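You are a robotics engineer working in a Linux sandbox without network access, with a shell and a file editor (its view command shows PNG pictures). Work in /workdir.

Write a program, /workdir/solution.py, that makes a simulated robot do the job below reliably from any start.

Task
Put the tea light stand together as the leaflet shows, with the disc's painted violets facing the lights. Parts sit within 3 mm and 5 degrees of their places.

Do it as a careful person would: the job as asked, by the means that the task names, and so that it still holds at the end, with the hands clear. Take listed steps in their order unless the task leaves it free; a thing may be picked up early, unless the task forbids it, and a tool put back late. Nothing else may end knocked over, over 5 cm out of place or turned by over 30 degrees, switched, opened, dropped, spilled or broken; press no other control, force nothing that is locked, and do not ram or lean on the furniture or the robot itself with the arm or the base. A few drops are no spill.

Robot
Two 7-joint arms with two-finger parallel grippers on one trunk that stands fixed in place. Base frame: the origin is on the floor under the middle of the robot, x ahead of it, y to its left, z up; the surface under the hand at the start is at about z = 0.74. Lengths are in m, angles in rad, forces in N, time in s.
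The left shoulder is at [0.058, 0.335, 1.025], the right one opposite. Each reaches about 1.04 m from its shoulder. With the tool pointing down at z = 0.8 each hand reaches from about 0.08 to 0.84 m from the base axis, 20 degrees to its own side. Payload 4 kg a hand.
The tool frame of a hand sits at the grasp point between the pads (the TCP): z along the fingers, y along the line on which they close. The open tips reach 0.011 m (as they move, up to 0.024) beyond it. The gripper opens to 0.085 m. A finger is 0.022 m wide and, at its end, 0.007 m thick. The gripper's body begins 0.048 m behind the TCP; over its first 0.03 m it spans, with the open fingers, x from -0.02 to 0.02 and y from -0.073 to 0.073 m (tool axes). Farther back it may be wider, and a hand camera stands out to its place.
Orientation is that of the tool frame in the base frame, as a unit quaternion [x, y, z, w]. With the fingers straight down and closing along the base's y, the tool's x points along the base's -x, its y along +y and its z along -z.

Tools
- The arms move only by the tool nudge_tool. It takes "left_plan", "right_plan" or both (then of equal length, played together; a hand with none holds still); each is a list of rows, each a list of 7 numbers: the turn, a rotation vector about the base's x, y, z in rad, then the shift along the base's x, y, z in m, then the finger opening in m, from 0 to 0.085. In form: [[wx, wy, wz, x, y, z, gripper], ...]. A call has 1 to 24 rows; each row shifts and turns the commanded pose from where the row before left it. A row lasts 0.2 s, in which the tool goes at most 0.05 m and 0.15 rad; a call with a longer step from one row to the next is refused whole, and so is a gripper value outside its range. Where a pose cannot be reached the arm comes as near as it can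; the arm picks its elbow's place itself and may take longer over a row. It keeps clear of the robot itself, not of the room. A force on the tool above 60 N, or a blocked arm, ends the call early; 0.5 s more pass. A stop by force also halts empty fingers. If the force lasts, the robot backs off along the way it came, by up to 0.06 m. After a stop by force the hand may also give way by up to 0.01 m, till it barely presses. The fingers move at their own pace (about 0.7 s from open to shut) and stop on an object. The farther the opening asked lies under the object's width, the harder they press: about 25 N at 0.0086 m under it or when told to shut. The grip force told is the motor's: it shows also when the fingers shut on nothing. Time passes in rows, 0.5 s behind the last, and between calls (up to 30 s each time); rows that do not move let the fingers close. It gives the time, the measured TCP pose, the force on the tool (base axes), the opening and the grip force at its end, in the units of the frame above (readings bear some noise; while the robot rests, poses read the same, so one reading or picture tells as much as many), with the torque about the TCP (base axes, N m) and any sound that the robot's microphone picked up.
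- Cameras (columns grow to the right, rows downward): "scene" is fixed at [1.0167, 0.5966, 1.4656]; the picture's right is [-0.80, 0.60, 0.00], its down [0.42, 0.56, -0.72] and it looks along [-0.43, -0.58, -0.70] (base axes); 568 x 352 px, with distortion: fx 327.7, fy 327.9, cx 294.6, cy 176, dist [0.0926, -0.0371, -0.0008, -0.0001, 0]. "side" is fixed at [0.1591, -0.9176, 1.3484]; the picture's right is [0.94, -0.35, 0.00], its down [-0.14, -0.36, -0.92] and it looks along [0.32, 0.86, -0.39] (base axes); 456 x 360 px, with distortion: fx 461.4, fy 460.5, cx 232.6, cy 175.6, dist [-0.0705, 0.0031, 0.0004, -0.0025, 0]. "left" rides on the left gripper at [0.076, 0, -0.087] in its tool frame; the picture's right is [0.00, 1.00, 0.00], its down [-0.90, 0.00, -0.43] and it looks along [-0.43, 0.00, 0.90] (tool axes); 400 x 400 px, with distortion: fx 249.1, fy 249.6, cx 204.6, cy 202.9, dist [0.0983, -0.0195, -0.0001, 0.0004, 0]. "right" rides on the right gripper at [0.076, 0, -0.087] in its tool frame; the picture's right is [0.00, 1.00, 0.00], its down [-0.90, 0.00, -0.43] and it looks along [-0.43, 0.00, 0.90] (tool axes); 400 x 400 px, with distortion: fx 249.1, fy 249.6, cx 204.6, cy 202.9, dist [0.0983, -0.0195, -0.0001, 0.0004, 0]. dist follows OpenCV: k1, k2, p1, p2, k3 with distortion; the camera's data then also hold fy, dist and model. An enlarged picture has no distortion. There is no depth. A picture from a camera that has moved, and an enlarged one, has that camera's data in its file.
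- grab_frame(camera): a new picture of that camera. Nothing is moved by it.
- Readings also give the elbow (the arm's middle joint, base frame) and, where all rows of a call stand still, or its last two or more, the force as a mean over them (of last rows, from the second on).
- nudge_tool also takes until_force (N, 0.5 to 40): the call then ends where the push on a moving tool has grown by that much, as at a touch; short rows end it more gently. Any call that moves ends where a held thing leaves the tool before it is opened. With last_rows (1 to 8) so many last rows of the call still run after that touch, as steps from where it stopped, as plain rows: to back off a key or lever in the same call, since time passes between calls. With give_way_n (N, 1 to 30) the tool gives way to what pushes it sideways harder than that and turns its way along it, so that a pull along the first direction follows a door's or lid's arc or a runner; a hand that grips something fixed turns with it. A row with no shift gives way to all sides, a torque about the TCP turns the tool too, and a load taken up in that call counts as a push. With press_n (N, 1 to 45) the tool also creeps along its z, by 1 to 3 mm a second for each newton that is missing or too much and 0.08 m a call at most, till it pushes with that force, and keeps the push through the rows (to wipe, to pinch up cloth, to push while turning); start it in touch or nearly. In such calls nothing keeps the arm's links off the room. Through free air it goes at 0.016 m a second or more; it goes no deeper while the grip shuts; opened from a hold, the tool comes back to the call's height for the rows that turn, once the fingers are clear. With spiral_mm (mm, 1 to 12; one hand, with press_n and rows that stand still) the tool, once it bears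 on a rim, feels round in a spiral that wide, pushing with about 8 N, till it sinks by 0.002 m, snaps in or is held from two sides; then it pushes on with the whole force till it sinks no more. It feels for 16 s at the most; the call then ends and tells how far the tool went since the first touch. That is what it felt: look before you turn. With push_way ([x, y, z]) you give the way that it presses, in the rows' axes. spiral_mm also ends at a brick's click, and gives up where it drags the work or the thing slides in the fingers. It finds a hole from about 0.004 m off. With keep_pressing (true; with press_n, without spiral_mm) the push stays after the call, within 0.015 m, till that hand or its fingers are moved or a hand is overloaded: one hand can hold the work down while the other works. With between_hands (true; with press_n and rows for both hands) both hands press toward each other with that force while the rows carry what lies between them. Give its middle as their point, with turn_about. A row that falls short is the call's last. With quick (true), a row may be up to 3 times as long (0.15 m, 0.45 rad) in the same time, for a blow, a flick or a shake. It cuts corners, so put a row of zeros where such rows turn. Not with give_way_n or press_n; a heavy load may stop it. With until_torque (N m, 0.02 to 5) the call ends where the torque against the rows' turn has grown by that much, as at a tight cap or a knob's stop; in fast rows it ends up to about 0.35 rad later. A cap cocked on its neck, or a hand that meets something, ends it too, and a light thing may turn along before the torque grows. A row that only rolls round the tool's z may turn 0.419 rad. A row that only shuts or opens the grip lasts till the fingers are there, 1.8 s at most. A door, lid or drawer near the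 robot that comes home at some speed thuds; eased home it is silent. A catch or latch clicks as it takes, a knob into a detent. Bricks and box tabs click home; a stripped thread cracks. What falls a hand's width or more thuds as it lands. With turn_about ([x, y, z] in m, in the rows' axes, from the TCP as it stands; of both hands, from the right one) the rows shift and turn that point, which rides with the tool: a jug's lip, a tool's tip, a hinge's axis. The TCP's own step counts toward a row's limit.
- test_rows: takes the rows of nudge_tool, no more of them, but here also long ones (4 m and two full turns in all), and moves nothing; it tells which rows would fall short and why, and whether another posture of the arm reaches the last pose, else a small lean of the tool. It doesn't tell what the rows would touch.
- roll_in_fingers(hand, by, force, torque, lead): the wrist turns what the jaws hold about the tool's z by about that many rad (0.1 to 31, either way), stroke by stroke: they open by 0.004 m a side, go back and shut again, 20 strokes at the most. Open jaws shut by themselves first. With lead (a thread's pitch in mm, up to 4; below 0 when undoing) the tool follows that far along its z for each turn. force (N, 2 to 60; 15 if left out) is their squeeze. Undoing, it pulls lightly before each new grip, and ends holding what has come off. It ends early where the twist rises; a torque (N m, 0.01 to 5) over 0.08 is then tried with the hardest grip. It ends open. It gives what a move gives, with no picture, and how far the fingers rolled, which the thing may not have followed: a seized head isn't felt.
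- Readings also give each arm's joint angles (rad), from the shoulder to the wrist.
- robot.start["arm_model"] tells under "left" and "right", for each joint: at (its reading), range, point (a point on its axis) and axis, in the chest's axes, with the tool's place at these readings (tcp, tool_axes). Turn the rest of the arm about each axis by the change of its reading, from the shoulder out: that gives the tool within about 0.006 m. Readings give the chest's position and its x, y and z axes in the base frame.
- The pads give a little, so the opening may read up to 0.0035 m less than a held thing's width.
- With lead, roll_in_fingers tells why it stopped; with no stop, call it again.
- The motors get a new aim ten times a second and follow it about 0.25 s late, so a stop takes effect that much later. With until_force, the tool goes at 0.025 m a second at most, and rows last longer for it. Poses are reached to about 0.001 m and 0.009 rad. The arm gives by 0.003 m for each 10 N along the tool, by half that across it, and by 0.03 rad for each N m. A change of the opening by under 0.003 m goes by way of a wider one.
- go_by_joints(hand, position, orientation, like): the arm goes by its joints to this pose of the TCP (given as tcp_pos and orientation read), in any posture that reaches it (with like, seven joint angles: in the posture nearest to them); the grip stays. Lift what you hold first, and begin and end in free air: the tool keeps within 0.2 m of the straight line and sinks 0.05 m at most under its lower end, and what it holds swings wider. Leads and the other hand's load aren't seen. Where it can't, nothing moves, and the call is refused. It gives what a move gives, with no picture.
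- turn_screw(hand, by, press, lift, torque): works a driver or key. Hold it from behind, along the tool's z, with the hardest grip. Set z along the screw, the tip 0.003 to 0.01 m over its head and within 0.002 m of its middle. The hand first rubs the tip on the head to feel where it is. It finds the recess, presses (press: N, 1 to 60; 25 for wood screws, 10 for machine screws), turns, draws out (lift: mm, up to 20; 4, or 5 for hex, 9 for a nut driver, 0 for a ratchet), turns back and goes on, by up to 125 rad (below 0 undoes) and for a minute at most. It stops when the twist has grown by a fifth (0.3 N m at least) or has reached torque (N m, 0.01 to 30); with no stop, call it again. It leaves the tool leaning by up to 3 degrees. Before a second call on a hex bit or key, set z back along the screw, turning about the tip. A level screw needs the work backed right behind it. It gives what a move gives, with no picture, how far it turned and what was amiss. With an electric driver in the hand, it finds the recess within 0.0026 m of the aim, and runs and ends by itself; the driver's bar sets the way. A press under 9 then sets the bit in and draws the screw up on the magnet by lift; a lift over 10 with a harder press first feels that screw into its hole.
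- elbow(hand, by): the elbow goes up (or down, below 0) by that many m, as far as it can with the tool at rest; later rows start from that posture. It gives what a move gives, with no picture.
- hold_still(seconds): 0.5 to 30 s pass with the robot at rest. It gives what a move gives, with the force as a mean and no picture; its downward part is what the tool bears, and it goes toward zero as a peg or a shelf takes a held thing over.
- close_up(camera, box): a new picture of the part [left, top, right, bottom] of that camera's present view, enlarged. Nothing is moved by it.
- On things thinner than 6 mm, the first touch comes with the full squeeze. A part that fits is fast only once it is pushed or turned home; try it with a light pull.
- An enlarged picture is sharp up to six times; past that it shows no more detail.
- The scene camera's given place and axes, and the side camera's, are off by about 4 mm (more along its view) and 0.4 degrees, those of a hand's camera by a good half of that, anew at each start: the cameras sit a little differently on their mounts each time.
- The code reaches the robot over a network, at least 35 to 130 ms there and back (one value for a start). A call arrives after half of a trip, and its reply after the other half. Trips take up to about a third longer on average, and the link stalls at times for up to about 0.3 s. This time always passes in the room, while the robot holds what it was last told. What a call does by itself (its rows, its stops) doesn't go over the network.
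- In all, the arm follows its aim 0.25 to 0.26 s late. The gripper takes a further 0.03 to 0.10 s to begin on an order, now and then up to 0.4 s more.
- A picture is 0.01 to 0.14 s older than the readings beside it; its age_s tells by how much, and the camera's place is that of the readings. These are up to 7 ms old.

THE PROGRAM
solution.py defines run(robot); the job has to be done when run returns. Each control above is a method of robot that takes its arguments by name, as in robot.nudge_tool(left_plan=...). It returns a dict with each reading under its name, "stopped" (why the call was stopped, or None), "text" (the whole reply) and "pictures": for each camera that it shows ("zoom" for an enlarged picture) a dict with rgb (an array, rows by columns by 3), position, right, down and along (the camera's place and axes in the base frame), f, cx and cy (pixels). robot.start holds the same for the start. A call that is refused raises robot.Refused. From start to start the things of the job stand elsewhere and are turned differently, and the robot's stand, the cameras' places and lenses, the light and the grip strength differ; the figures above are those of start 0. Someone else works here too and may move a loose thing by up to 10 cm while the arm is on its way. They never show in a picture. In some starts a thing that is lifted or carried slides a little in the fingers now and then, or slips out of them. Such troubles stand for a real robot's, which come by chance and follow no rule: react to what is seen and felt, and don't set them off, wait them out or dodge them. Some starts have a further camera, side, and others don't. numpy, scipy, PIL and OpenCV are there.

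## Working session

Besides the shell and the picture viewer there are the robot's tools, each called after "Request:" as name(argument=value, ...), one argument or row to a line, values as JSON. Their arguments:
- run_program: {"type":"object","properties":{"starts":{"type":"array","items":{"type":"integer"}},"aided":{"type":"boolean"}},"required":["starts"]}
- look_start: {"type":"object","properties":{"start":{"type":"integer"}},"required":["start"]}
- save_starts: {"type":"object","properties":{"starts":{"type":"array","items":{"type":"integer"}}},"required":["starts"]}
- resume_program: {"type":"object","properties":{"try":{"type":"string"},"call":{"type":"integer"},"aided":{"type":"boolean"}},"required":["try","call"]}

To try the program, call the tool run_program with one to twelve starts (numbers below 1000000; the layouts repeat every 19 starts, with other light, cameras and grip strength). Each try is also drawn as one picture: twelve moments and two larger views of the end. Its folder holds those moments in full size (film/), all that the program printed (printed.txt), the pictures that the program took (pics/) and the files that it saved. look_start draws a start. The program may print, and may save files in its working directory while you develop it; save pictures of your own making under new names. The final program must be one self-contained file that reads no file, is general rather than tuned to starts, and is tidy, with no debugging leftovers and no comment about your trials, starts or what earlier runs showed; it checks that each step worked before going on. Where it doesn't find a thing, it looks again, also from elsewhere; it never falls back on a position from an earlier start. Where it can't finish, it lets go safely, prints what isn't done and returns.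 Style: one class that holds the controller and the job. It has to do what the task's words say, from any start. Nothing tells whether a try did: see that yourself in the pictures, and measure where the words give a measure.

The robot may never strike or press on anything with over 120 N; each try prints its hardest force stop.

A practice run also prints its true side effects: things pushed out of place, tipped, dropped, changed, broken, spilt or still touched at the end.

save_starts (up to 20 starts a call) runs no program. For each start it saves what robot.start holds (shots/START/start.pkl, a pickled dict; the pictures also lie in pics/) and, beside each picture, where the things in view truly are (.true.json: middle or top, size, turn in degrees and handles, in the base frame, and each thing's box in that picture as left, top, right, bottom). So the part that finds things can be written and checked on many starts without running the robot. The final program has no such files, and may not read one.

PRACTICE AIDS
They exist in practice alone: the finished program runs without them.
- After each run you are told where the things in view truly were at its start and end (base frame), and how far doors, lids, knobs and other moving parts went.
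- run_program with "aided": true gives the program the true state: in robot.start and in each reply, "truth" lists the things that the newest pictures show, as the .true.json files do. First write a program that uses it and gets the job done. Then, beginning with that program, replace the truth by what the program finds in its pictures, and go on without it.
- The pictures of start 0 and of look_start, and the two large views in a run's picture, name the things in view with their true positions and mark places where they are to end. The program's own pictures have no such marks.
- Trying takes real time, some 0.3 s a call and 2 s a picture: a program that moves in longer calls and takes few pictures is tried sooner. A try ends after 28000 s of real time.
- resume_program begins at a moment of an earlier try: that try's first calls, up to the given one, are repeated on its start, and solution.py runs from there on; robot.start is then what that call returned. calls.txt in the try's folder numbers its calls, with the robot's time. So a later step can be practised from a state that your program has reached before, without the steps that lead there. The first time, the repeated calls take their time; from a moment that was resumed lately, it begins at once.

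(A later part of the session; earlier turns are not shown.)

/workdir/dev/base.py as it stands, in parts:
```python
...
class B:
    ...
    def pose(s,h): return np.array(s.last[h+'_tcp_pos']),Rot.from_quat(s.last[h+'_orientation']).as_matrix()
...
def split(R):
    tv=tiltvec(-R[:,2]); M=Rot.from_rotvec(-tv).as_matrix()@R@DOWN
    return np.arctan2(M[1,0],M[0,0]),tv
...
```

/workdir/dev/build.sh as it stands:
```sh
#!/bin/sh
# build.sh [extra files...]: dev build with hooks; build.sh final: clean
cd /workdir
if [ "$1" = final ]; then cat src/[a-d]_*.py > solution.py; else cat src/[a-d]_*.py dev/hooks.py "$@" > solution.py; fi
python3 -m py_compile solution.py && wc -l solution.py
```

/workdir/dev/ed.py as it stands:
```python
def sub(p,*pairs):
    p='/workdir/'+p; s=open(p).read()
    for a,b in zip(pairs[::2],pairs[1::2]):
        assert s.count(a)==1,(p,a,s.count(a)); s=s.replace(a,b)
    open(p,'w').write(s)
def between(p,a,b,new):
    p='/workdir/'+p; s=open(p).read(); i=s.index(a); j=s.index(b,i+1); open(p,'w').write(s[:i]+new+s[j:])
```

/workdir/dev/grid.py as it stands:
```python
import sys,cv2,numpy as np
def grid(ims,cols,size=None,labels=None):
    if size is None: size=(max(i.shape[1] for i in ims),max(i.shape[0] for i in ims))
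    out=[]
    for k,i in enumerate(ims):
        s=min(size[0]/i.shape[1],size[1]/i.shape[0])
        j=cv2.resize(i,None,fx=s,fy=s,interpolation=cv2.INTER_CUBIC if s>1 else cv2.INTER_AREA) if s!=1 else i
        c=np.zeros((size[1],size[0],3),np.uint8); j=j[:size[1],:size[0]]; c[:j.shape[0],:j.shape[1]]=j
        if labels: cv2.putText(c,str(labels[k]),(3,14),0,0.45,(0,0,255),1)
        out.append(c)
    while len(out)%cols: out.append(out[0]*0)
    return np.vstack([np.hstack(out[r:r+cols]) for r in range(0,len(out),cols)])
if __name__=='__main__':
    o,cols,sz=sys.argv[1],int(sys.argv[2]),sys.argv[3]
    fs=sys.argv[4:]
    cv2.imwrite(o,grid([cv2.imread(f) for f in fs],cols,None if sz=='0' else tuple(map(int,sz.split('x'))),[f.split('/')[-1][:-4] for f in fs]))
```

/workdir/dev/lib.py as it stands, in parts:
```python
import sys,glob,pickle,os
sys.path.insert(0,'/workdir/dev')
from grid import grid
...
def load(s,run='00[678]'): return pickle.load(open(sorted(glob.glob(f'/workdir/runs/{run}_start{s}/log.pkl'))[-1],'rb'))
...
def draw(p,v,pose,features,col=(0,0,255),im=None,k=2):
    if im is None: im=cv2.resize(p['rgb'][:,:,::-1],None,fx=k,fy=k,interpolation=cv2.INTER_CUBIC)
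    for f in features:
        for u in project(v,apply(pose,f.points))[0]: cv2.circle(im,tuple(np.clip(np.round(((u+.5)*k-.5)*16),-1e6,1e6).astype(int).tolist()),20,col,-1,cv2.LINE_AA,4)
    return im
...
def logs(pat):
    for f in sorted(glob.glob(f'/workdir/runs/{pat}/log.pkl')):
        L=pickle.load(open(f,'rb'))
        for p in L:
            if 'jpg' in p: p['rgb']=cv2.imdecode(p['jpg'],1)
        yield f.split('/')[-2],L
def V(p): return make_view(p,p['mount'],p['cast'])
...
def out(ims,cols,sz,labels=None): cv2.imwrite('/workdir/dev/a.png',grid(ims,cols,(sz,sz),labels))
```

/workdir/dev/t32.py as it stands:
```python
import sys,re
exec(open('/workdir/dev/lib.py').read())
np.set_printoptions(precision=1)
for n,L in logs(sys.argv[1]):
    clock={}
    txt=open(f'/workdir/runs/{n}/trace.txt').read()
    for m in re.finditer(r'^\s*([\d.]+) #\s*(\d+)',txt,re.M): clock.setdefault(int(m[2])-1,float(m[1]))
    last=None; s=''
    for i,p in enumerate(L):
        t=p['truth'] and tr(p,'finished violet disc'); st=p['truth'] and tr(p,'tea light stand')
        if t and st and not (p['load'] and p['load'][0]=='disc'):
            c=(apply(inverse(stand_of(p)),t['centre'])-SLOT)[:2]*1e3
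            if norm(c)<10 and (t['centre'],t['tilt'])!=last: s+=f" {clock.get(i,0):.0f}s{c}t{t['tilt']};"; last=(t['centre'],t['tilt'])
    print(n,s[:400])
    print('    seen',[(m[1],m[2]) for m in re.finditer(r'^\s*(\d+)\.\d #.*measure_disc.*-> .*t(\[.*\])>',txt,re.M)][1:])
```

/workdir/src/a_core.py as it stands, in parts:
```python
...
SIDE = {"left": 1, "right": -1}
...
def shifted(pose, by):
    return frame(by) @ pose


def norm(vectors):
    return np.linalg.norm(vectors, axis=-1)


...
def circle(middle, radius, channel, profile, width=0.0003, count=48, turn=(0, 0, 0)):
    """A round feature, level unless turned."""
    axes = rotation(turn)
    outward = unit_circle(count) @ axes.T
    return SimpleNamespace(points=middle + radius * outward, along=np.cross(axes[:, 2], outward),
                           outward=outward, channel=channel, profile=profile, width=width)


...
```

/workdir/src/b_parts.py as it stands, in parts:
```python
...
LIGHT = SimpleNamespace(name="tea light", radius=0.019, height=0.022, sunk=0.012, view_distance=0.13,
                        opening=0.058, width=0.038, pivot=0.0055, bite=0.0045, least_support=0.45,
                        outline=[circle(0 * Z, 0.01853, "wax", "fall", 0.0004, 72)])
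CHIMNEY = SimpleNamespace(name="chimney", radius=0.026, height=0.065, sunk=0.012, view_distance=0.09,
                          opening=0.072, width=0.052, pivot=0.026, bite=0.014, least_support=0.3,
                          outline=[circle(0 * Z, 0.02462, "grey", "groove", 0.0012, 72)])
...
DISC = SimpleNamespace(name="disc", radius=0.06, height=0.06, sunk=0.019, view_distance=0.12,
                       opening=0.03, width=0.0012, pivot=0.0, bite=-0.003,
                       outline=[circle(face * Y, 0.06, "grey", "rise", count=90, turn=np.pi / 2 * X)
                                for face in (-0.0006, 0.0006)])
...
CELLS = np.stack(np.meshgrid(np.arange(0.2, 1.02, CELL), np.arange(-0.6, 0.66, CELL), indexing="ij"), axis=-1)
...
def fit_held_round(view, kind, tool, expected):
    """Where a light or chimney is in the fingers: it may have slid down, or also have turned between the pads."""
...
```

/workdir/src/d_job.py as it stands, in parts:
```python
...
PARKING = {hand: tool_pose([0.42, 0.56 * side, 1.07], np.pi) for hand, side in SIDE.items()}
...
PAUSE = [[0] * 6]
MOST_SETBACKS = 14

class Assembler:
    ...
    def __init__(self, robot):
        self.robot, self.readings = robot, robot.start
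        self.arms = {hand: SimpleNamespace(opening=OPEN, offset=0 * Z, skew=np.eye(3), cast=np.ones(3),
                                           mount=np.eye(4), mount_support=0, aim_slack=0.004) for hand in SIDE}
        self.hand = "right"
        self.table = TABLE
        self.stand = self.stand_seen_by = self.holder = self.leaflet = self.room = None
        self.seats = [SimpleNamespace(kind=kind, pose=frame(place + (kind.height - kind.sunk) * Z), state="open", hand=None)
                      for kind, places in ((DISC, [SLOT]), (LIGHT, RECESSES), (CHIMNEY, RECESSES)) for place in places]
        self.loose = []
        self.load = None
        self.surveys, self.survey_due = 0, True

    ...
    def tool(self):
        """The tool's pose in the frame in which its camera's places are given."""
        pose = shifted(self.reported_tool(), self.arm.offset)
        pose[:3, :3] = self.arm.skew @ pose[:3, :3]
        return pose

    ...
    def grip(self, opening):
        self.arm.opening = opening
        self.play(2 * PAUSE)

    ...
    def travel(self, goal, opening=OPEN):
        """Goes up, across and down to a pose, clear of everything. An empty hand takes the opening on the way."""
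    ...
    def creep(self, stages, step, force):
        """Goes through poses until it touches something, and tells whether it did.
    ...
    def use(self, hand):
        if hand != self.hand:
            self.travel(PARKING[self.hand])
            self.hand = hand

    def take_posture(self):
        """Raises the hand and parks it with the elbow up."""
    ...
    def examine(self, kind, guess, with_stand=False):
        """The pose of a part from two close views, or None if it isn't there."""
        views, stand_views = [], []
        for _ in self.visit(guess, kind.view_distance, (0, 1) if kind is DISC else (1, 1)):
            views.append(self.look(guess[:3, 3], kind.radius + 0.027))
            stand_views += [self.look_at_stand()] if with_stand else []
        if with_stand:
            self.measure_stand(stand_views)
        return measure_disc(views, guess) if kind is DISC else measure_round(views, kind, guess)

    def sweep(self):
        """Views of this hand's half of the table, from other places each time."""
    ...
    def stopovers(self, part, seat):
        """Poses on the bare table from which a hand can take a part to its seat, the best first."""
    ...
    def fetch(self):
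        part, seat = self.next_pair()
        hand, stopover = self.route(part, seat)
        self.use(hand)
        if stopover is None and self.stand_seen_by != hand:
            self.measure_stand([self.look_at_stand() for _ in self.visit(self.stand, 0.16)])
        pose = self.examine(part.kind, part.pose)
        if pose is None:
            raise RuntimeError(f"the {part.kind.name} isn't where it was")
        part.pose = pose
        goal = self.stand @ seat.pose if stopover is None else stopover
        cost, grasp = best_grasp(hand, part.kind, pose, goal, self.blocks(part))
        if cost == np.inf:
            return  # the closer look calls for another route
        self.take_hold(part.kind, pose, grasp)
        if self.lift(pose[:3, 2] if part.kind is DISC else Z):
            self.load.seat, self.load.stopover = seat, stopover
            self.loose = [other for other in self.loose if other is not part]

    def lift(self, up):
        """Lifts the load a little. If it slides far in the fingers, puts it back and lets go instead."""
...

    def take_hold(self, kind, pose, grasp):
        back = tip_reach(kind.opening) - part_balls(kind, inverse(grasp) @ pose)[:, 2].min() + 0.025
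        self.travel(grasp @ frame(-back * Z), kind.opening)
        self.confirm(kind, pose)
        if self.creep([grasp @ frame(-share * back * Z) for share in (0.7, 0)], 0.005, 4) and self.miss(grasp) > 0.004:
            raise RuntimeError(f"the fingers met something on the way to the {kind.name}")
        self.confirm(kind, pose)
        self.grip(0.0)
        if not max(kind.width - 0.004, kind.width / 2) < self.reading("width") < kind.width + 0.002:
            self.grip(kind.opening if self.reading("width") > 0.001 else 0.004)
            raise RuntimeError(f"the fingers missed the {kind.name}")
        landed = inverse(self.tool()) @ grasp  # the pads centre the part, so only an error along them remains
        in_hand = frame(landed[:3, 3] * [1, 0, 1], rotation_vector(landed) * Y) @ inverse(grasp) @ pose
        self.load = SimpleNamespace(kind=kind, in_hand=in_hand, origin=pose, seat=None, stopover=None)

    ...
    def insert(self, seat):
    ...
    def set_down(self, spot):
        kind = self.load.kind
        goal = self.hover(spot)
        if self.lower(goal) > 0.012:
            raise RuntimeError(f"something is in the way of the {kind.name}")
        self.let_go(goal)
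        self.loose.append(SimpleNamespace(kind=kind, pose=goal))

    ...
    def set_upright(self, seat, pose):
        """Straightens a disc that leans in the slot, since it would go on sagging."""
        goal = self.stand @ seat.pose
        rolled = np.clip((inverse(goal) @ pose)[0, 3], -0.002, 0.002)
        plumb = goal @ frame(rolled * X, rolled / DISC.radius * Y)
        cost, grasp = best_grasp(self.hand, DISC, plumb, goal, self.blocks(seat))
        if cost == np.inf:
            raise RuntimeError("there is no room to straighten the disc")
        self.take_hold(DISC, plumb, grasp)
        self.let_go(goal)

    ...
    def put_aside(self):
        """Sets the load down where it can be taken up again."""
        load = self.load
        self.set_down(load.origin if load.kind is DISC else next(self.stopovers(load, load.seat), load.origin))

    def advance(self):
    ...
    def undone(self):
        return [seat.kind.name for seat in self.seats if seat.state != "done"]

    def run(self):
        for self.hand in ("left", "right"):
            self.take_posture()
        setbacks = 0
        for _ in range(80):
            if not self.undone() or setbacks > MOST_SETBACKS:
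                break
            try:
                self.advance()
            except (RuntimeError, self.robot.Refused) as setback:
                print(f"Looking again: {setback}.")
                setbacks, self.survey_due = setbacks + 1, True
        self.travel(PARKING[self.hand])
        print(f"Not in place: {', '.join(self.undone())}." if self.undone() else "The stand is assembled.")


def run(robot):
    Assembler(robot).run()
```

```bash
cd /workdir && cat > /tmp/e.py <<'EOF'
import sys; sys.path.insert(0,'/workdir/dev')
from ed import *
P='src/d_job.py'
sub(P,'''        views = []
        for hand in sorted(SIDE, key=lambda hand: hand != self.hand):
            self.use(hand)
            views += self.sweep()''','''        views = []
        for self.hand in sorted(SIDE, key=lambda hand: hand != self.hand):
            self.take_posture()
        for hand in ("right", "left"):
            self.use(hand)
            views += self.sweep()''',
'''        self.hand = "right"
''','''        self.hand = "left"
''',
'self.surveys, self.survey_due = 0, True','self.surveys, self.survey_due, self.setbacks = 0, True, 0',
'''        self.take_hold(part.kind, pose, grasp)
        if self.lift(pose[:3, 2] if part.kind is DISC else Z):
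            self.load.seat, self.load.stopover = seat, stopover''','''        self.take_hold(seat, pose, grasp)
        if self.lift(pose[:3, 2] if part.kind is DISC else Z):
            self.load.stopover = stopover''',
'''    def take_hold(self, kind, pose, grasp):
''','''    def take_hold(self, seat, pose, grasp):
        kind = seat.kind
''','seat=None, stopover=None)','seat=seat, stopover=None)','self.take_hold(DISC, plumb','self.take_hold(seat, plumb',
'''        self.set_down(load.origin if load.kind is DISC else next(self.stopovers(load, load.seat), load.origin))
''','''        spot = load.origin if load.kind is DISC else next(self.stopovers(load, load.seat), load.origin)
        self.room[norm(CELLS - spot[:2, 3]) < 0.08] = 0
        self.set_down(spot)

    def withdraw(self):
        """Parks the hand. A load that found no better place is lowered straight down first."""
        if self.load:
            self.creep([shifted(self.tool(), (self.table - self.tool()[2, 3]) * Z)], 0.003, 4)
            opening, self.load = self.load.kind.opening, None
            self.grip(opening)
        self.travel(PARKING[self.hand])
''')
between(P,'    def run(self):','def run(robot)','''    def attempt(self, step):
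        try:
            step()
        except (RuntimeError, self.robot.Refused) as setback:
            print(f"Setback: {setback}.")
            self.setbacks, self.survey_due = self.setbacks + 1, True

    def run(self):
        for _ in range(MOST_STEPS):
            if self.undone() and self.setbacks <= MOST_SETBACKS:
                self.attempt(self.advance)
        if self.load:
            self.attempt(self.put_aside)
        self.attempt(self.withdraw)
        print(f"Not in place: {', '.join(self.undone())}." if self.undone() else "The stand is assembled.")


''')
sub(P,'MOST_SETBACKS = 14','MOST_STEPS, MOST_SETBACKS = 90, 14')
EOF
python3 /tmp/e.py; dev/build.sh
cat > dev/sumup.py <<'EOF'
# compact summary of runs: retries, regrips, re-erects, final errors (aided logs)
import sys,re
exec(open('/workdir/dev/lib.py').read())
for f in sorted(glob.glob(f'/workdir/runs/{sys.argv[1]}/trace.txt')):
    txt=open(f).read(); o=[]
    for l in txt.splitlines():
        if m:=re.search(r' (insert|set_down)  (\w*)',l): o.append('\n   ' *0+('|'+m[2][:1].upper() if m[1]=='insert' else '|down'))
        elif m:=re.search(r' lower .* -> (-?[\d.]+)',l): o.append(f'{float(m[1])*1e3:.0f}')
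        elif re.search(r' take_hold  ',l): o.append('h')
        elif re.search(r'\d [lr]  survey',l): o.append('S')
        elif m:=re.search(r'(\d+)\.\d #\s*(\d+) [lr]    !! \w+ \w+\((.*)\)',l): o.append(f'<{m[1]}s #{m[2]} {m[3][:50]}>')
    print(f.split('/')[-2],' '.join(o))
EOF
```

```text
1476 solution.py
```

Request:
run_program(
  starts=[202,203,191,192,193,195,198,199,201,204,206,207],
  aided=true,
)

```text
start 202: the program ran to its end; ended at 580 s after 410 calls; force stops 0; side effects: none; picture: runs/017_start202/film.png
truly, at the start (base frame, m): tea light stand middle [0.597, 0.084, 0.755], turned -139.0 degrees; finished violet disc middle [0.636, 0.3, 0.81], turned -81.0 degrees; tea light middle [0.699, -0.281, 0.751], turned -72.0 degrees; glass chimney middle [0.618, -0.266, 0.777], turned -11.0 degrees; tea light middle [0.484, -0.122, 0.751], turned 169.0 degrees; glass chimney middle [0.789, -0.179, 0.772], turned 129.0 degrees; violet disc holder middle [0.638, 0.301, 0.756], turned -81.0 degrees
truly, at the end (base frame, m): tea light stand middle [0.595, 0.085, 0.755], turned -139.0 degrees; finished violet disc middle [0.619, 0.053, 0.811], turned -140.0 degrees; tea light middle [0.539, 0.063, 0.769], turned 29.0 degrees; glass chimney middle [0.624, 0.136, 0.79], turned 61.0 degrees; tea light middle [0.625, 0.136, 0.769], turned -165.0 degrees; glass chimney middle [0.539, 0.063, 0.79], turned 155.0 degrees; brush box middle [0.62, -0.673, 0.75], turned 1.0 degrees; red tub middle [0.596, -0.746, 0.758], turned -87.0 degrees
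Setback: the chimney doesn't go in.
The stand is assembled.

start 203: the program ran to its end; ended at 758 s after 559 calls; force stops 0; side effects: none; picture: runs/017_start203/film.png
truly, at the start (base frame, m): tea light stand middle [0.528, 0.238, 0.755], turned -160.0 degrees; finished violet disc middle [0.58, 0.413, 0.81], turned -82.0 degrees; tea light middle [0.864, -0.135, 0.751], turned 161.0 degrees; glass chimney middle [0.442, 0.076, 0.772], turned 73.0 degrees; tea light middle [0.613, 0.003, 0.76], turned -179.0 degrees; glass chimney middle [0.48, -0.06, 0.772], turned 15.0 degrees; tea light board middle [0.613, -0.05, 0.744], turned -90.0 degrees; violet disc holder middle [0.583, 0.414, 0.756], turned -82.0 degrees
truly, at the end (base frame, m): tea light stand middle [0.528, 0.238, 0.755], turned -160.0 degrees; finished violet disc middle [0.539, 0.199, 0.811], turned -159.0 degrees; tea light middle [0.742, -0.016, 0.759], turned 66.0 degrees; glass chimney middle [0.442, 0.076, 0.772], turned 73.0 degrees; tea light middle [0.572, 0.277, 0.769], turned -153.0 degrees; glass chimney middle [0.48, -0.06, 0.772], turned 15.0 degrees; red tub middle [0.546, -0.647, 0.758], turned -87.0 degrees; brush box middle [0.57, -0.573, 0.75], turned 1.0 degrees; violet disc holder middle [0.582, 0.413, 0.756], turned -82.0 degrees
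Setback: the tea light has been moved.
Setback: the tea light slipped out of the fingers.
Setback: no tea light is in sight.
Setback: no tea light is in sight.
Setback: no tea light is in sight.
Setback: no tea light is in sight.
Not in place: tea light, chimney, chimney.

start 191: the program ran to its end; ended at 356 s after 244 calls; force stops 0; side effects: none; picture: runs/017_start191/film.png
truly, at the start (base frame, m): tea light stand middle [0.465, 0.069, 0.755], turned 174.0 degrees; finished violet disc middle [0.596, 0.298, 0.81], turned -108.0 degrees; tea light middle [0.573, -0.199, 0.76], turned -139.0 degrees; glass chimney middle [0.415, -0.085, 0.772], turned 74.0 degrees; tea light middle [0.668, 0.136, 0.751], turned -102.0 degrees; glass chimney middle [0.588, -0.31, 0.772], turned -149.0 degrees; tea light board middle [0.613, -0.15, 0.744], turned -90.0 degrees; violet disc holder middle [0.599, 0.298, 0.756], turned -108.0 degrees; tea light leaflet middle [0.82, 0.126, 0.873], turned -93.0 degrees
truly, at the end (base frame, m): tea light stand middle [0.465, 0.068, 0.755], turned 173.0 degrees; finished violet disc middle [0.461, 0.029, 0.811], turned 173.0 degrees; tea light middle [0.523, 0.081, 0.769], turned -106.0 degrees; glass chimney middle [0.523, 0.08, 0.79], turned 100.0 degrees; tea light middle [0.412, 0.094, 0.769], turned -157.0 degrees; glass chimney middle [0.411, 0.094, 0.79], turned -103.0 degrees; brush box middle [0.57, -0.673, 0.75], turned 1.0 degrees; red tub middle [0.546, -0.746, 0.758], turned -87.0 degrees; violet disc holder middle [0.597, 0.298, 0.756], turned -108.0 degrees
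The stand is assembled.

start 192: the program ran to its end; ended at 503 s after 356 calls; force stops 0; side effects: none; picture: runs/017_start192/film.png
truly, at the start (base frame, m): tea light stand middle [0.512, 0.199, 0.755], turned -50.0 degrees; finished violet disc middle [0.571, 0.412, 0.81], turned -87.0 degrees; tea light middle [0.472, 0.026, 0.758], turned 19.0 degrees; glass chimney middle [0.618, -0.156, 0.778], turned -75.0 degrees; tea light middle [0.579, -0.232, 0.751], turned 36.0 degrees; glass chimney middle [0.401, -0.018, 0.772], turned -35.0 degrees; violet disc holder middle [0.574, 0.412, 0.756], turned -87.0 degrees; tea light board middle [0.563, -0.05, 0.744], turned -90.0 degrees; tea light leaflet middle [0.794, 0.143, 0.873], turned -90.0 degrees
truly, at the end (base frame, m): tea light stand middle [0.512, 0.199, 0.755], turned -50.0 degrees; finished violet disc middle [0.542, 0.227, 0.811], turned -49.0 degrees; tea light middle [0.461, 0.229, 0.769], turned -106.0 degrees; glass chimney middle [0.46, 0.228, 0.79], turned 17.0 degrees; tea light middle [0.533, 0.143, 0.769], turned 43.0 degrees; glass chimney middle [0.532, 0.144, 0.79], turned -28.0 degrees; red tub middle [0.496, -0.647, 0.758], turned -87.0 degrees; brush box middle [0.52, -0.573, 0.75], turned 1.0 degrees; violet disc holder middle [0.573, 0.412, 0.756], turned -87.0 degrees
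Setback: no disc is in sight.
The stand is assembled.

start 193: the program ran to its end; ended at 355 s after 242 calls; force stops 0; side effects: none; picture: runs/017_start193/film.png
truly, at the start (base frame, m): tea light stand middle [0.545, 0.122, 0.755], turned -100.0 degrees; finished violet disc middle [0.561, 0.314, 0.81], turned -91.0 degrees; tea light middle [0.557, -0.043, 0.756], turned 120.0 degrees; glass chimney middle [0.421, -0.019, 0.772], turned 10.0 degrees; tea light middle [0.684, -0.31, 0.751], turned -177.0 degrees; glass chimney middle [0.476, -0.296, 0.772], turned 171.0 degrees; tea light board middle [0.563, -0.146, 0.744], turned -94.0 degrees; violet disc holder middle [0.564, 0.314, 0.756], turned -91.0 degrees; tea light leaflet middle [0.787, 0.135, 0.873], turned -95.0 degrees
truly, at the end (base frame, m): tea light stand middle [0.545, 0.122, 0.755], turned -100.0 degrees; finished violet disc middle [0.584, 0.114, 0.811], turned -101.0 degrees; tea light middle [0.535, 0.18, 0.769], turned -163.0 degrees; glass chimney middle [0.535, 0.18, 0.79], turned 43.0 degrees; tea light middle [0.515, 0.07, 0.769], turned -128.0 degrees; glass chimney middle [0.516, 0.07, 0.79], turned -155.0 degrees; brush box middle [0.52, -0.673, 0.75], turned 1.0 degrees; red tub middle [0.496, -0.746, 0.758], turned -87.0 degrees; violet disc holder middle [0.564, 0.314, 0.756], turned -91.0 degrees
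The stand is assembled.

start 195: the program ran to its end; ended at 468 s after 321 calls; force stops 0; side effects: none; picture: runs/017_start195/film.png
truly, at the start (base frame, m): tea light stand middle [0.452, 0.158, 0.755], turned -35.0 degrees; finished violet disc middle [0.604, 0.35, 0.81], turned -89.0 degrees; tea light middle [0.508, -0.23, 0.751], turned -116.0 degrees; glass chimney middle [0.488, -0.045, 0.772], turned 77.0 degrees; tea light middle [0.684, -0.144, 0.76], turned 26.0 degrees; glass chimney middle [0.598, -0.233, 0.772], turned 74.0 degrees; violet disc holder middle [0.606, 0.35, 0.756], turned -89.0 degrees; tea light board middle [0.617, -0.085, 0.744], turned -89.0 degrees
truly, at the end (base frame, m): tea light stand middle [0.452, 0.158, 0.755], turned -35.0 degrees; finished violet disc middle [0.474, 0.193, 0.811], turned -35.0 degrees; tea light middle [0.395, 0.174, 0.769], turned -102.0 degrees; glass chimney middle [0.486, 0.11, 0.79], turned 87.0 degrees; tea light middle [0.487, 0.11, 0.769], turned 56.0 degrees; glass chimney middle [0.395, 0.174, 0.79], turned 115.0 degrees; brush box middle [0.57, -0.623, 0.75], turned 1.0 degrees; red tub middle [0.546, -0.696, 0.758], turned -87.0 degrees; violet disc holder middle [0.607, 0.35, 0.756], turned -89.0 degrees
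Setback: the tea light has been moved.
The stand is assembled.

start 198: the program ran to its end; ended at 450 s after 314 calls; force stops 0; side effects: none; picture: runs/017_start198/film.png
truly, at the start (base frame, m): tea light stand middle [0.485, 0.115, 0.755], turned 160.0 degrees; finished violet disc middle [0.532, 0.294, 0.81], turned -81.0 degrees; tea light middle [0.37, -0.125, 0.751], turned 161.0 degrees; glass chimney middle [0.511, -0.303, 0.772], turned 179.0 degrees; tea light middle [0.592, -0.309, 0.751], turned 8.0 degrees; glass chimney middle [0.411, -0.23, 0.772], turned 67.0 degrees; violet disc holder middle [0.534, 0.295, 0.756], turned -81.0 degrees; tea light leaflet middle [0.805, 0.052, 0.873], turned -92.0 degrees; tea light board middle [0.563, -0.15, 0.744], turned -90.0 degrees
truly, at the end (base frame, m): tea light stand middle [0.485, 0.115, 0.755], turned 160.0 degrees; finished violet disc middle [0.472, 0.077, 0.811], turned 160.0 degrees; tea light middle [0.545, 0.115, 0.769], turned -152.0 degrees; glass chimney middle [0.44, 0.153, 0.79], turned -134.0 degrees; tea light middle [0.439, 0.152, 0.769], turned 54.0 degrees; glass chimney middle [0.545, 0.115, 0.79], turned 98.0 degrees; brush box middle [0.52, -0.673, 0.75], turned 1.0 degrees; red tub middle [0.496, -0.746, 0.758], turned -87.0 degrees; violet disc holder middle [0.535, 0.295, 0.756], turned -81.0 degrees
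Setback: the chimney has been moved.
The stand is assembled.

start 199: the program ran to its end; ended at 460 s after 332 calls; force stops 0; side effects: none; picture: runs/017_start199/film.png
truly, at the start (base frame, m): tea light stand middle [0.57, 0.037, 0.755], turned -75.0 degrees; finished violet disc middle [0.55, 0.253, 0.81], turned -72.0 degrees; tea light middle [0.483, -0.248, 0.76], turned 106.0 degrees; glass chimney middle [0.471, -0.324, 0.772], turned -118.0 degrees; tea light middle [0.365, -0.066, 0.751], turned -34.0 degrees; glass chimney middle [0.395, -0.179, 0.772], turned -99.0 degrees; tea light board middle [0.563, -0.2, 0.744], turned -90.0 degrees; violet disc holder middle [0.552, 0.254, 0.756], turned -72.0 degrees; tea light leaflet middle [0.795, 0.016, 0.873], turned -84.0 degrees
truly, at the end (base frame, m): tea light stand middle [0.569, 0.037, 0.755], turned -75.0 degrees; finished violet disc middle [0.608, 0.05, 0.811], turned -75.0 degrees; tea light middle [0.536, 0.086, 0.769], turned 75.0 degrees; glass chimney middle [0.566, -0.022, 0.79], turned -75.0 degrees; tea light middle [0.565, -0.022, 0.769], turned -6.0 degrees; glass chimney middle [0.535, 0.085, 0.79], turned -70.0 degrees; brush box middle [0.52, -0.723, 0.75], turned 1.0 degrees; red tub middle [0.496, -0.796, 0.758], turned -87.0 degrees
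Setback: no disc is in sight.
The stand is assembled.

start 201: the program ran to its end; ended at 325 s after 220 calls; force stops 0; side effects: none; picture: runs/017_start201/film.png
truly, at the start (base frame, m): tea light stand middle [0.559, 0.071, 0.755], turned -95.0 degrees; finished violet disc middle [0.526, 0.288, 0.81], turned -76.0 degrees; tea light middle [0.631, -0.104, 0.76], turned -42.0 degrees; glass chimney middle [0.397, 0.12, 0.772], turned 10.0 degrees; tea light middle [0.432, -0.017, 0.751], turned 166.0 degrees; glass chimney middle [0.581, -0.182, 0.781], turned 103.0 degrees; violet disc holder middle [0.529, 0.289, 0.756], turned -76.0 degrees; tea light board middle [0.563, -0.15, 0.744], turned -90.0 degrees; tea light leaflet middle [0.8, 0.145, 0.873], turned -96.0 degrees
truly, at the end (base frame, m): tea light stand middle [0.559, 0.071, 0.755], turned -95.0 degrees; finished violet disc middle [0.598, 0.07, 0.811], turned -95.0 degrees; tea light middle [0.534, 0.017, 0.769], turned 13.0 degrees; glass chimney middle [0.534, 0.016, 0.79], turned -9.0 degrees; tea light middle [0.544, 0.129, 0.769], turned 176.0 degrees; glass chimney middle [0.543, 0.129, 0.79], turned 125.0 degrees; brush box middle [0.52, -0.673, 0.75], turned 1.0 degrees; red tub middle [0.496, -0.746, 0.758], turned -87.0 degrees; violet disc holder middle [0.529, 0.289, 0.756], turned -76.0 degrees
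The stand is assembled.

start 204: the program ran to its end; ended at 352 s after 241 calls; force stops 0; side effects: none; picture: runs/017_start204/film.png
truly, at the start (base frame, m): tea light stand middle [0.601, 0.164, 0.755], turned -87.0 degrees; finished violet disc middle [0.585, 0.362, 0.81], turned -87.0 degrees; tea light middle [0.457, 0.159, 0.751], turned 23.0 degrees; glass chimney middle [0.595, -0.044, 0.781], turned -101.0 degrees; tea light middle [0.616, -0.149, 0.76], turned -111.0 degrees; glass chimney middle [0.388, -0.079, 0.772], turned 82.0 degrees; tea light board middle [0.613, -0.1, 0.744], turned -90.0 degrees; violet disc holder middle [0.587, 0.362, 0.756], turned -87.0 degrees
truly, at the end (base frame, m): tea light stand middle [0.601, 0.164, 0.755], turned -87.0 degrees; finished violet disc middle [0.64, 0.168, 0.811], turned -87.0 degrees; tea light middle [0.579, 0.219, 0.769], turned 27.0 degrees; glass chimney middle [0.579, 0.218, 0.79], turned -82.0 degrees; tea light middle [0.584, 0.107, 0.769], turned -93.0 degrees; glass chimney middle [0.584, 0.106, 0.79], turned 115.0 degrees; brush box middle [0.57, -0.623, 0.75], turned 1.0 degrees; red tub middle [0.546, -0.696, 0.758], turned -87.0 degrees; violet disc holder middle [0.586, 0.362, 0.756], turned -87.0 degrees
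The stand is assembled.

start 206: the program ran to its end; ended at 366 s after 248 calls; force stops 0; side effects: none; picture: runs/017_start206/film.png
truly, at the start (base frame, m): tea light stand middle [0.626, 0.049, 0.755], turned 16.0 degrees; finished violet disc middle [0.677, 0.291, 0.81], turned -63.0 degrees; tea light middle [0.57, 0.174, 0.751], turned -9.0 degrees; glass chimney middle [0.554, -0.095, 0.772], turned 153.0 degrees; tea light middle [0.684, -0.31, 0.751], turned 79.0 degrees; glass chimney middle [0.499, -0.182, 0.772], turned 116.0 degrees; violet disc holder middle [0.679, 0.292, 0.756], turned -63.0 degrees; tea light board middle [0.699, -0.155, 0.744], turned -90.0 degrees
truly, at the end (base frame, m): tea light stand middle [0.626, 0.049, 0.755], turned 16.0 degrees; finished violet disc middle [0.616, 0.088, 0.811], turned 16.0 degrees; tea light middle [0.686, 0.044, 0.769], turned -1.0 degrees; glass chimney middle [0.578, 0.014, 0.79], turned 162.0 degrees; tea light middle [0.578, 0.014, 0.769], turned 130.0 degrees; glass chimney middle [0.686, 0.046, 0.79], turned 167.0 degrees
The stand is assembled.

start 207: the program ran to its end; ended at 361 s after 252 calls; force stops 0; side effects: none; picture: runs/017_start207/film.png
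truly, at the start (base frame, m): tea light stand middle [0.522, 0.037, 0.755], turned -33.0 degrees; finished violet disc middle [0.564, 0.238, 0.81], turned -107.0 degrees; tea light middle [0.499, -0.333, 0.751], turned -128.0 degrees; glass chimney middle [0.391, -0.231, 0.772], turned -135.0 degrees; tea light middle [0.375, -0.141, 0.751], turned 148.0 degrees; glass chimney middle [0.69, -0.23, 0.772], turned 158.0 degrees; violet disc holder middle [0.566, 0.237, 0.756], turned -107.0 degrees; tea light board middle [0.563, -0.2, 0.744], turned -90.0 degrees; tea light leaflet middle [0.795, 0.124, 0.873], turned -92.0 degrees; brush box middle [0.52, -0.723, 0.75], turned 1.0 degrees
truly, at the end (base frame, m): tea light stand middle [0.522, 0.037, 0.755], turned -33.0 degrees; finished violet disc middle [0.542, 0.071, 0.811], turned -33.0 degrees; tea light middle [0.465, 0.051, 0.769], turned -95.0 degrees; glass chimney middle [0.558, -0.011, 0.79], turned -116.0 degrees; tea light middle [0.557, -0.011, 0.769], turned 137.0 degrees; glass chimney middle [0.465, 0.051, 0.79], turned -168.0 degrees; brush box middle [0.52, -0.723, 0.75], turned 1.0 degrees; red tub middle [0.496, -0.797, 0.758], turned -87.0 degrees
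The stand is assembled.
```

```bash
cd /workdir; python3 dev/sumup.py '017*'; python3 dev/t32.py '017*' | grep seen | cut -c1-200; grep -h -E "find_disc|loose_rounds" runs/017_start19[29]/trace.txt | cut -c1-200
```

```text
017_start191 S h |D 1 h |T 4 1 h |T 2 h |C 2 h |C 1
017_start192 S S <99s #54 'no disc is in sight'> S h |D 0 h h h h |T 1 h |T 1 h |C 1 h |C 2
017_start193 S h |D 1 h |T 1 h |T 1 h |C 1 h |C 0
017_start195 S h |D 1 h |T 1 h <190s #57 'the tea light has been moved'> S h |T -1 h |C -0 h |C 1 h h
017_start198 S h |D 0 h h |T 2 h |T 0 h |C 0 h <331s #87 'the chimney has been moved'> S h |C 1
017_start199 S S <102s #52 'no disc is in sight'> S h |D 4 h h |T 1 h |T 1 h |C 1 h |C 1
017_start201 S h |D 0 h |T 1 h |T -0 h |C 1 h |C 0
017_start202 S h |D 1 h h h |T 1 h |T 1 h |C 23 15 22 15 15 <334s #93 "the chimney doesn't go in"> |down 6 S h |C 0 h |C 8 7 7 7 -40 h
017_start203 S h |D 0 h h h h |T 1 h <265s #69 'the tea light has been moved'> S h |T <359s #100 'the tea light slipped out of the fingers'> S S <452s #148 'no tea light is in sight'> S S <552s #196 'no tea light is in sight'> S S <651s #244 'no tea light is in sight'> S S <747s #292 'no tea light is in sight'>
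017_start204 S h h |D -2 h |T 1 h |T 1 h |C 1 h |C 1
017_start206 S h |D 3 h h |T 1 h |T 2 h |C -0 h |C -0
017_start207 S h |D 1 h h |T 1 h |T 0 h |C 0 h |C 1
    seen [('116', '[-0.  0.]'), ('352', '[-0.1  0. ]')]
    seen [('217', '[-2.4  2.9]'), ('241', '[-0.5  0.6]'), ('266', '[ 1.8 -2.2]'), ('293', '[-0.3  0.3]'), ('499', '[-0.3  0.3]')]
    seen [('115', '[0. 0.]'), ('349', '[-0.  -0.1]')]
    seen [('120', '[ 0.2 -0.2]'), ('412', '[ 0.7 -0.5]'), ('436', '[-3.3  2.3]'), ('463', '[-0.2  0.2]')]
    seen [('122', '[-4.   1.5]'), ('150', '[-0.2  0.1]'), ('446', '[-0.1  0. ]')]
    seen [('223', '[-0.4  1.5]'), ('250', '[ 0.1 -0.4]'), ('456', '[ 0.1 -0.3]')]
    seen [('117', '[0. 0.]'), ('320', '[-0. -0.]')]
    seen [('119', '[1.7 1.5]'), ('142', '[0.6 0.5]'), ('174', '[-0. -0.]'), ('551', '[3.  2.5]'), ('575', '[-0.2 -0.2]')]
    seen [('118', '[-1.8 -0.7]'), ('142', '[0.8 0.3]'), ('165', '[-3.9 -1.4]'), ('193', '[0.2 0.1]')]
    seen [('102', '[ 0.4 -4. ]'), ('144', '[ 0.  -0.3]'), ('348', '[ 0.  -0.1]')]
    seen [('116', '[1.8 0.5]'), ('140', '[-0.3 -0.1]'), ('361', '[-0.6 -0.2]')]
    seen [('125', '[ 1.9 -1.2]'), ('148', '[-0.  0.]'), ('357', '[ 0. -0.]')]
  49.4 # 30 l    find_disc (v v v v v v) 0.7400 arr(410, 630) -> None 4.2s
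  49.4 # 30 l    loose_rounds  (v v v v v v) tea light arr(410, 630) -> (<[466.2  26.7 765.8] y1.3 t[ -0.9 -29.5]> <[ 578.9 -233.2  764.5] y0.2 t[ 2.4 -0.5]>) 1.6s
  49.4 # 30 l    loose_rounds  (v v v v v v) chimney arr(410, 630) -> (<[402.2 -19.5 806.4] y-0.0 t[-0.1  0.1]> <[ 614.7 -163.1  815.5] y0.5 t[16.8  1.8]>) 1.7s
  99.8 # 54 l    find_disc (v v v v v v) 0.7400 arr(410, 630) -> None 4.0s
  99.8 # 54 l    loose_rounds  (v v v v v v) tea light arr(410, 630) -> (<[466.2  26.7 765.5] y-1.3 t[ -0.4 -29.6]> <[ 578.8 -233.   764.3] y-0.0 t[ 2.3 -1.1]>) 1.7s
  99.8 # 54 l    loose_rounds  (v v v v v v) chimney arr(410, 630) -> (<[ 618.  -165.4  811.5] y-0.1 t[15.8 -0.3]> <[402.3 -19.5 806.3] y0.0 t[0.1 0.1]>) 2.0s
 149.9 # 78 l    find_disc (v v v v v v) 0.7400 arr(410, 630) -> <[571.8 412.  812.2] y93.0 t[ 0.1 -2.7]> 3.5s
 149.9 # 78 l    loose_rounds  (v v v v v v) tea light arr(410, 630) -> (<[ 578.6 -232.9  764. ] y0.0 t[0.1 0.8]> <[466.1  26.9 765.9] y-1.3 t[ -0.7 -29.6]>) 1.6s
 149.9 # 78 l    loose_rounds  (v v v v v v) chimney arr(410, 630) -> (<[400.6 -17.9 803.8] y0.0 t[0.1 1. ]> <[ 618.  -165.6  811.3] y-0.1 t[15.9 -0.3]>) 1.8s
  49.9 # 28 l    find_disc (v v v v v v) 0.7400 arr(410, 630) -> None 4.3s
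  49.9 # 28 l    loose_rounds  (v v v v v v) tea light arr(410, 630) -> (<[364.3 -66.1 762.3] y-0.0 t[-0.7  3.5]> <[ 482.6 -247.9  772.1] y-0.0 t[-0.6  3.7]>) 1.8s
  49.9 # 28 l    loose_rounds  (v v v v v v) chimney arr(410, 630) -> (<[ 470.2 -323.5  806.7] y-0.0 t[-0.4  0.2]> <[ 395.  -179.1  806. ] y-0.0 t[-0.   0.6]>) 1.8s
 102.0 # 52 l    find_disc (v v v v v v) 0.7400 arr(410, 630) -> None 4.0s
 102.0 # 52 l    loose_rounds  (v v v v v v) tea light arr(410, 630) -> (<[364.2 -66.2 761.9] y0.0 t[0.5 3.5]> <[ 482.7 -247.7  772.4] y-0.0 t[-0.4  1.3]>) 1.6s
 102.0 # 52 l    loose_rounds  (v v v v v v) chimney arr(410, 630) -> (<[ 469.9 -323.4  806.6] y-0.0 t[-0.6 -0.2]> <[ 395.1 -179.1  806.3] y-0.0 t[-0.   0.6]>) 1.6s
 152.6 # 76 l    find_disc (v v v v v v) 0.7400 arr(410, 630) -> <[549.3 251.9 809.2] y108.4 t[ 0.5 -2.1]> 2.8s
 152.6 # 76 l    loose_rounds  (v v v v v v) tea light arr(410, 630) -> (<[ 482.6 -248.   772.2] y-0.0 t[-0.7  3.5]> <[365.3 -67.  763.6] y0.0 t[0.6 2. ]>) 1.3s
 152.6 # 76 l    loose_rounds  (v v v v v v) chimney arr(410, 630) -> (<[ 395.  -179.1  805.9] y-0.0 t[-0.5  0.5]> <[ 470.2 -323.6  806.6] y-0.0 t[-0.1  0.7]>) 1.3s
```

```bash
cd /workdir && awk '$1>285 && $1<340 || $1>465 && $1<545' runs/017_start202/trace.txt | grep -E "measure_round|take_hold ->|lower|hover ->|fit_stand |let_go ->" | cut -c1-260; echo;  awk '$1>235 && $1<362' runs/017_start203/trace.txt | grep -E "route|measure_round|take_hold|measure_load|hover|!!|loose_r" | cut -c1-260
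```

```text
 285.6 # 78 r    measure_round (v v) chimney <[ 617.9 -272.5  811.1] y-0.0 t[10.9 -0.2]> -> <[ 618.2 -272.3  810.2] y0.1 t[11.2  0.4]> 0.0s
 294.1 # 80 r    take_hold -> None <[ 617.9 -269.   791.3] y92.1 t[11.1  0.6]> w 0.051 F [-0.3, 0.5, 0.7] in <[  0.3   0.  -19.2] y92.2 t[0. 0.]> TRUE imney [0.618, -0.266, 0.777] t11
 303.7 # 82 r      hover -> <[542.2  63.1 824. ] y41.4 t[-0.  0.]> <[542.1  62.3 854. ] y133.2 t[ 0.2 -0.4]> w 0.051 F [0.7, 0.3, -0.8] in <[ 0.3 -0.5  1.7] y92.2 t[0. 0.]> TRUE imney [0.543, 0.061, 0.806] t6
 303.7 # 83 r      fit_stand (v) <[597.4  85.2 771. ] y-138.5 t[-0.  0.]> -> (<[597.1  85.  771. ] y-138.6 t[-0.  0.]> [0.7]) 0.2s
 307.5 # 84 r      lower  <[542.  63. 824.] y41.3 t[-0.  0.]> -> 0.0230 <[543.   63.4 848.7] y133.7 t[-0.1  0. ]> w 0.051 F [-0.5, -0.3, -0.6] in <[ 0.3 -0.5  1.7] y92.2 t[0. 0.]> TRUE imney [0.544, 0.061, 0.801] t7
 314.1 # 86 r      lower  <[542.8  62.1 824. ] y41.3 t[-0.  0.]> -> 0.0153 <[543.3  62.3 841. ] y133.7 t[-0.1 -0. ]> w 0.051 F [0.4, -0.2, 0.5] in <[ 0.3 -0.5  1.7] y92.2 t[0. 0.]> TRUE imney [0.544, 0.061, 0.793] t6
 319.2 # 88 r      lower  <[541.2  63.9 824. ] y41.3 t[-0.  0.]> -> 0.0220 <[541.8  63.4 847.8] y133.2 t[-0.1  0. ]> w 0.051 F [0.8, 0.5, 0.7] in <[ 0.3 -0.2  1.8] y92.2 t[0. 0.]> TRUE imney [0.543, 0.062, 0.8] t6
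 325.9 # 90 r      lower  <[541.1  62.2 824. ] y41.3 t[-0.  0.]> -> 0.0151 <[541.7  61.5 841.1] y133.2 t[ 0.3 -0.3]> w 0.051 F [0.7, 0.0, -1.0] in <[0.3 0.5 2. ] y92.2 t[0. 0.]> TRUE imney [0.543, 0.06, 0.793] t7
 332.4 # 92 r      lower  <[542.9  63.8 824. ] y41.3 t[-0.  0.]> -> 0.0154 <[543.1  63.1 841.1] y133.2 t[-0.2  0.1]> w 0.051 F [0.0, 0.1, -0.5] in <[0.3 0.2 1.7] y92.2 t[0. 0.]> TRUE imney [0.544, 0.061, 0.793] t6
 337.5 # 94 r      hover -> <[432. 126. 806.] y60.0 t[0. 0.]> <[431.5 126.9 858.5] y152.4 t[0.1 0. ]> w 0.051 F [0.2, 0.5, 0.2] in <[ 0.3  0.  11.4] y92.2 t[0. 0.]> TRUE imney [0.432, 0.126, 0.81] t7
 469.9 #137 r    measure_round (v v) chimney <[ 788.4 -179.2  806.9] y0.0 t[-0.1 -0.2]> -> <[ 788.5 -178.9  806.8] y-0.0 t[ 0. -0.]> 0.0s
 480.0 #139 r    take_hold -> None <[ 786.8 -179.2  787.6] y-17.1 t[ -5.4 -17.4]> w 0.0508 F [0.6, -0.8, 2.6] in <[  7.5  -0.  -17.7] y-18.3 t[  0.  -18.2]> TRUE imney [0.789, -0.18, 0.772] t0
 487.8 #141 r      hover -> <[541.   63.7 823.5] y26.4 t[-0.  0.]> <[540.   62.9 854.8] y8.8 t[  2.6 -18.3]> w 0.0508 F [-0.7, -0.3, 0.0] in <[  6.3   0.  -14.3] y-18.3 t[  0.  -18.2]> TRUE imney [0.538, 0.062, 0.831] t3
 487.8 #142 r      fit_stand (v) <[596.2  85.7 770.5] y-138.6 t[-0.  0.]> -> (<[596.6  85.6 770.5] y-139.1 t[-0.  0.]> [1.0]) 0.2s
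 494.5 #143 r      lower  <[541.1  63.9 823.5] y26.1 t[-0.  0.]> -> 0.0075 <[539.8  64.5 815.4] y8.6 t[  3.  -17.9]> w 0.0508 F [0.7, 0.9, 0.7] in <[  6.3   0.  -14.3] y-18.3 t[  0.  -18.2]> TRUE imney [0.538, 0.064, 0.792] t3
 502.5 #145 r      lower  <[541.8  63.  823.5] y26.1 t[-0.  0.]> -> 0.0072 <[540.6  63.1 815.2] y8.7 t[  2.9 -17.8]> w 0.0508 F [-0.3, -0.4, 0.4] in <[  6.3  -0.  -14.3] y-18.3 t[  0.  -18.2]> TRUE imney [0.539, 0.062, 0.792] t2
 510.1 #147 r      lower  <[540.3  64.8 823.5] y26.1 t[-0.  0.]> -> 0.0074 <[538.8  64.5 815.4] y8.7 t[  2.9 -18. ]> w 0.0508 F [1.3, 0.1, 1.5] in <[  6.3   0.  -14.3] y-18.3 t[  0.  -18.2]> TRUE imney [0.537, 0.064, 0.792] t3
 517.7 #149 r      lower  <[540.1  63.1 823.5] y26.1 t[-0.  0.]> -> 0.0074 <[538.9  63.7 815.4] y8.6 t[  2.6 -17.9]> w 0.0508 F [0.4, 0.4, 0.6] in <[  6.3  -0.  -14.3] y-18.3 t[  0.  -18.2]> TRUE imney [0.537, 0.063, 0.792] t2
 525.3 #151 r      lower  <[542.   64.7 823.5] y26.1 t[-0.  0.]> -> -0.0397 <[540.4  64.5 815.5] y9.1 t[  2.8 -17.9]> w 0.0508 F [0.2, 0.2, 0.4] in <[-6.7 -0.1 31.1] y-17.9 t[  0.  -14.2]> TRUE imney [0.539, 0.063, 0.792] t2
 529.8 #151 r      let_go -> None <[540.4  64.7 891. ] y9.1 t[  2.8 -17.9]> w 0.064 F [1.2, -0.5, 0.1] in  TRUE imney [0.539, 0.063, 0.79] t0
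 538.2 #155 r    measure_round (v v) chimney <[541.   63.7 823.5] y-138.6 t[-0.  0.]> -> <[539.3  64.3 824.7] y-0.0 t[-0. -0.]> 0.0s

 238.0 # 64 l    measure_round (v v) tea light <[574.3 276.4 779.9] y-159.5 t[-0. -0.]> -> <[573.9 276.4 780.5] y-0.0 t[ 0. -0.]> 0.0s
 238.0 # 64 l    route  tea light<[ 864.9 -136.   762.1] y-0.0 t[-1.   0.2]> tea light<[ 56. -20.  10.] y0.0 t[0. 0.]> -> (right None) 0.0s
 260.2 # 68 r    measure_round (v v) tea light <[ 864.9 -136.   762.1] y-0.0 t[-1.   0.2]> -> <[ 863.9 -135.5  763.8] y0.0 t[0. 0.]> 0.1s
 260.2 # 68 r    take_hold  tea light<[ 56. -20.  10.] y0.0 t[0. 0.]> <[ 863.9 -135.5  763.8] y0.0 t[0. 0.]> <[ 855.9 -138.4  777.5] y20.1 t[  9.4 -25.8]>
 265.5 # 69 r      !! take_hold RuntimeError('the tea light has been moved')
 265.5 # 69 r    !! fetch RuntimeError('the tea light has been moved')
 312.2 # 93 l    loose_rounds  (v v v v v v) tea light arr(410, 630) -> (<[ 808.8 -159.2  762.3] y-0.0 t[-1.3  0.3]>) 2.2s
 312.2 # 93 l    loose_rounds  (v v v v v v) chimney arr(410, 630) -> (<[480.2 -60.4 805.8] y0.0 t[0.2 0.8]> <[443.7  75.9 804.8] y-0.0 t[-0.4  0.3]>) 1.8s
 312.2 # 93 l    route  tea light<[ 808.8 -159.2  762.3] y-0.0 t[-1.3  0.3]> tea light<[ 56. -20.  10.] y0.0 t[0. 0.]> -> (right None) 0.0s
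 344.0 # 97 r    measure_round (v v) tea light <[ 808.8 -159.2  762.3] y-0.0 t[-1.3  0.3]> -> <[ 808.5 -158.8  762.7] y-0.0 t[-0. -0.]> 0.1s
 344.0 # 97 r    take_hold  tea light<[ 56. -20.  10.] y0.0 t[0. 0.]> <[ 808.5 -158.8  762.7] y-0.0 t[-0. -0.]> <[ 802.8 -159.1  774.6] y2.6 t[  0.8 -18.3]>
 354.2 # 99 r    take_hold -> None <[ 803.7 -159.8  775.3] y2.5 t[  0.9 -18.4]> w 0.0376 F [-0.6, -0.2, 0.0] in <[ 0.6  0.  13.5] y2.7 t[  0.  -18.5]> TRUE light [0.809, -0.159, 0.751] t0
 355.8 #100 r    measure_load  -> None <[ 803.3 -159.5  804.4] y2.5 t[  0.9 -18.5]> w 0.0376 F [1.2, 0.7, -0.4] in <[ 0.7  0.  13.2] y2.7 t[  0.  -18.5]> TRUE light [0.809, -0.159, 0.78] t0
 355.8 #100 r      hover  <[467.6 236.7 781.1] y-159.7 t[ 0. -0.]>
 359.6 #100 r        !! hover RuntimeError('the tea light slipped out of the fingers')
 359.6 #100 r      !! insert RuntimeError('the tea light slipped out of the fingers')
 359.6 #100 r    !! deliver RuntimeError('the tea light slipped out of the fingers')
```

```bash
cd /workdir && cat > dev/t26.py <<'EOF'
exec(open('/workdir/dev/lib.py').read())
ims=[];lab=[]
for pat,idx in eval(sys.argv[1]):
    n,L=next(logs(pat))
    for i in idx:
        p=L[i]; v=V(p); kind=LIGHT if p['load'][0]=='tea light' else CHIMNEY
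        exp=p['tool']@p['load'][1]
        seen=fit_held_round(v,kind,p['tool'],exp)
        F=[circle(0*Z,kind.radius-.001,'','',count=24),circle(-kind.height*Z,kind.radius,'','',count=24)]
        im=draw(p,v,seen,F,k=1)
        ims.append(im); lab.append(f"{n[-3:]} {i}")
out(ims,4,440,lab)
EOF
python3 dev/t26.py "[('017_start202',[80,81,85,93,139,140,142,150])]"
```

```text
(no output)
```

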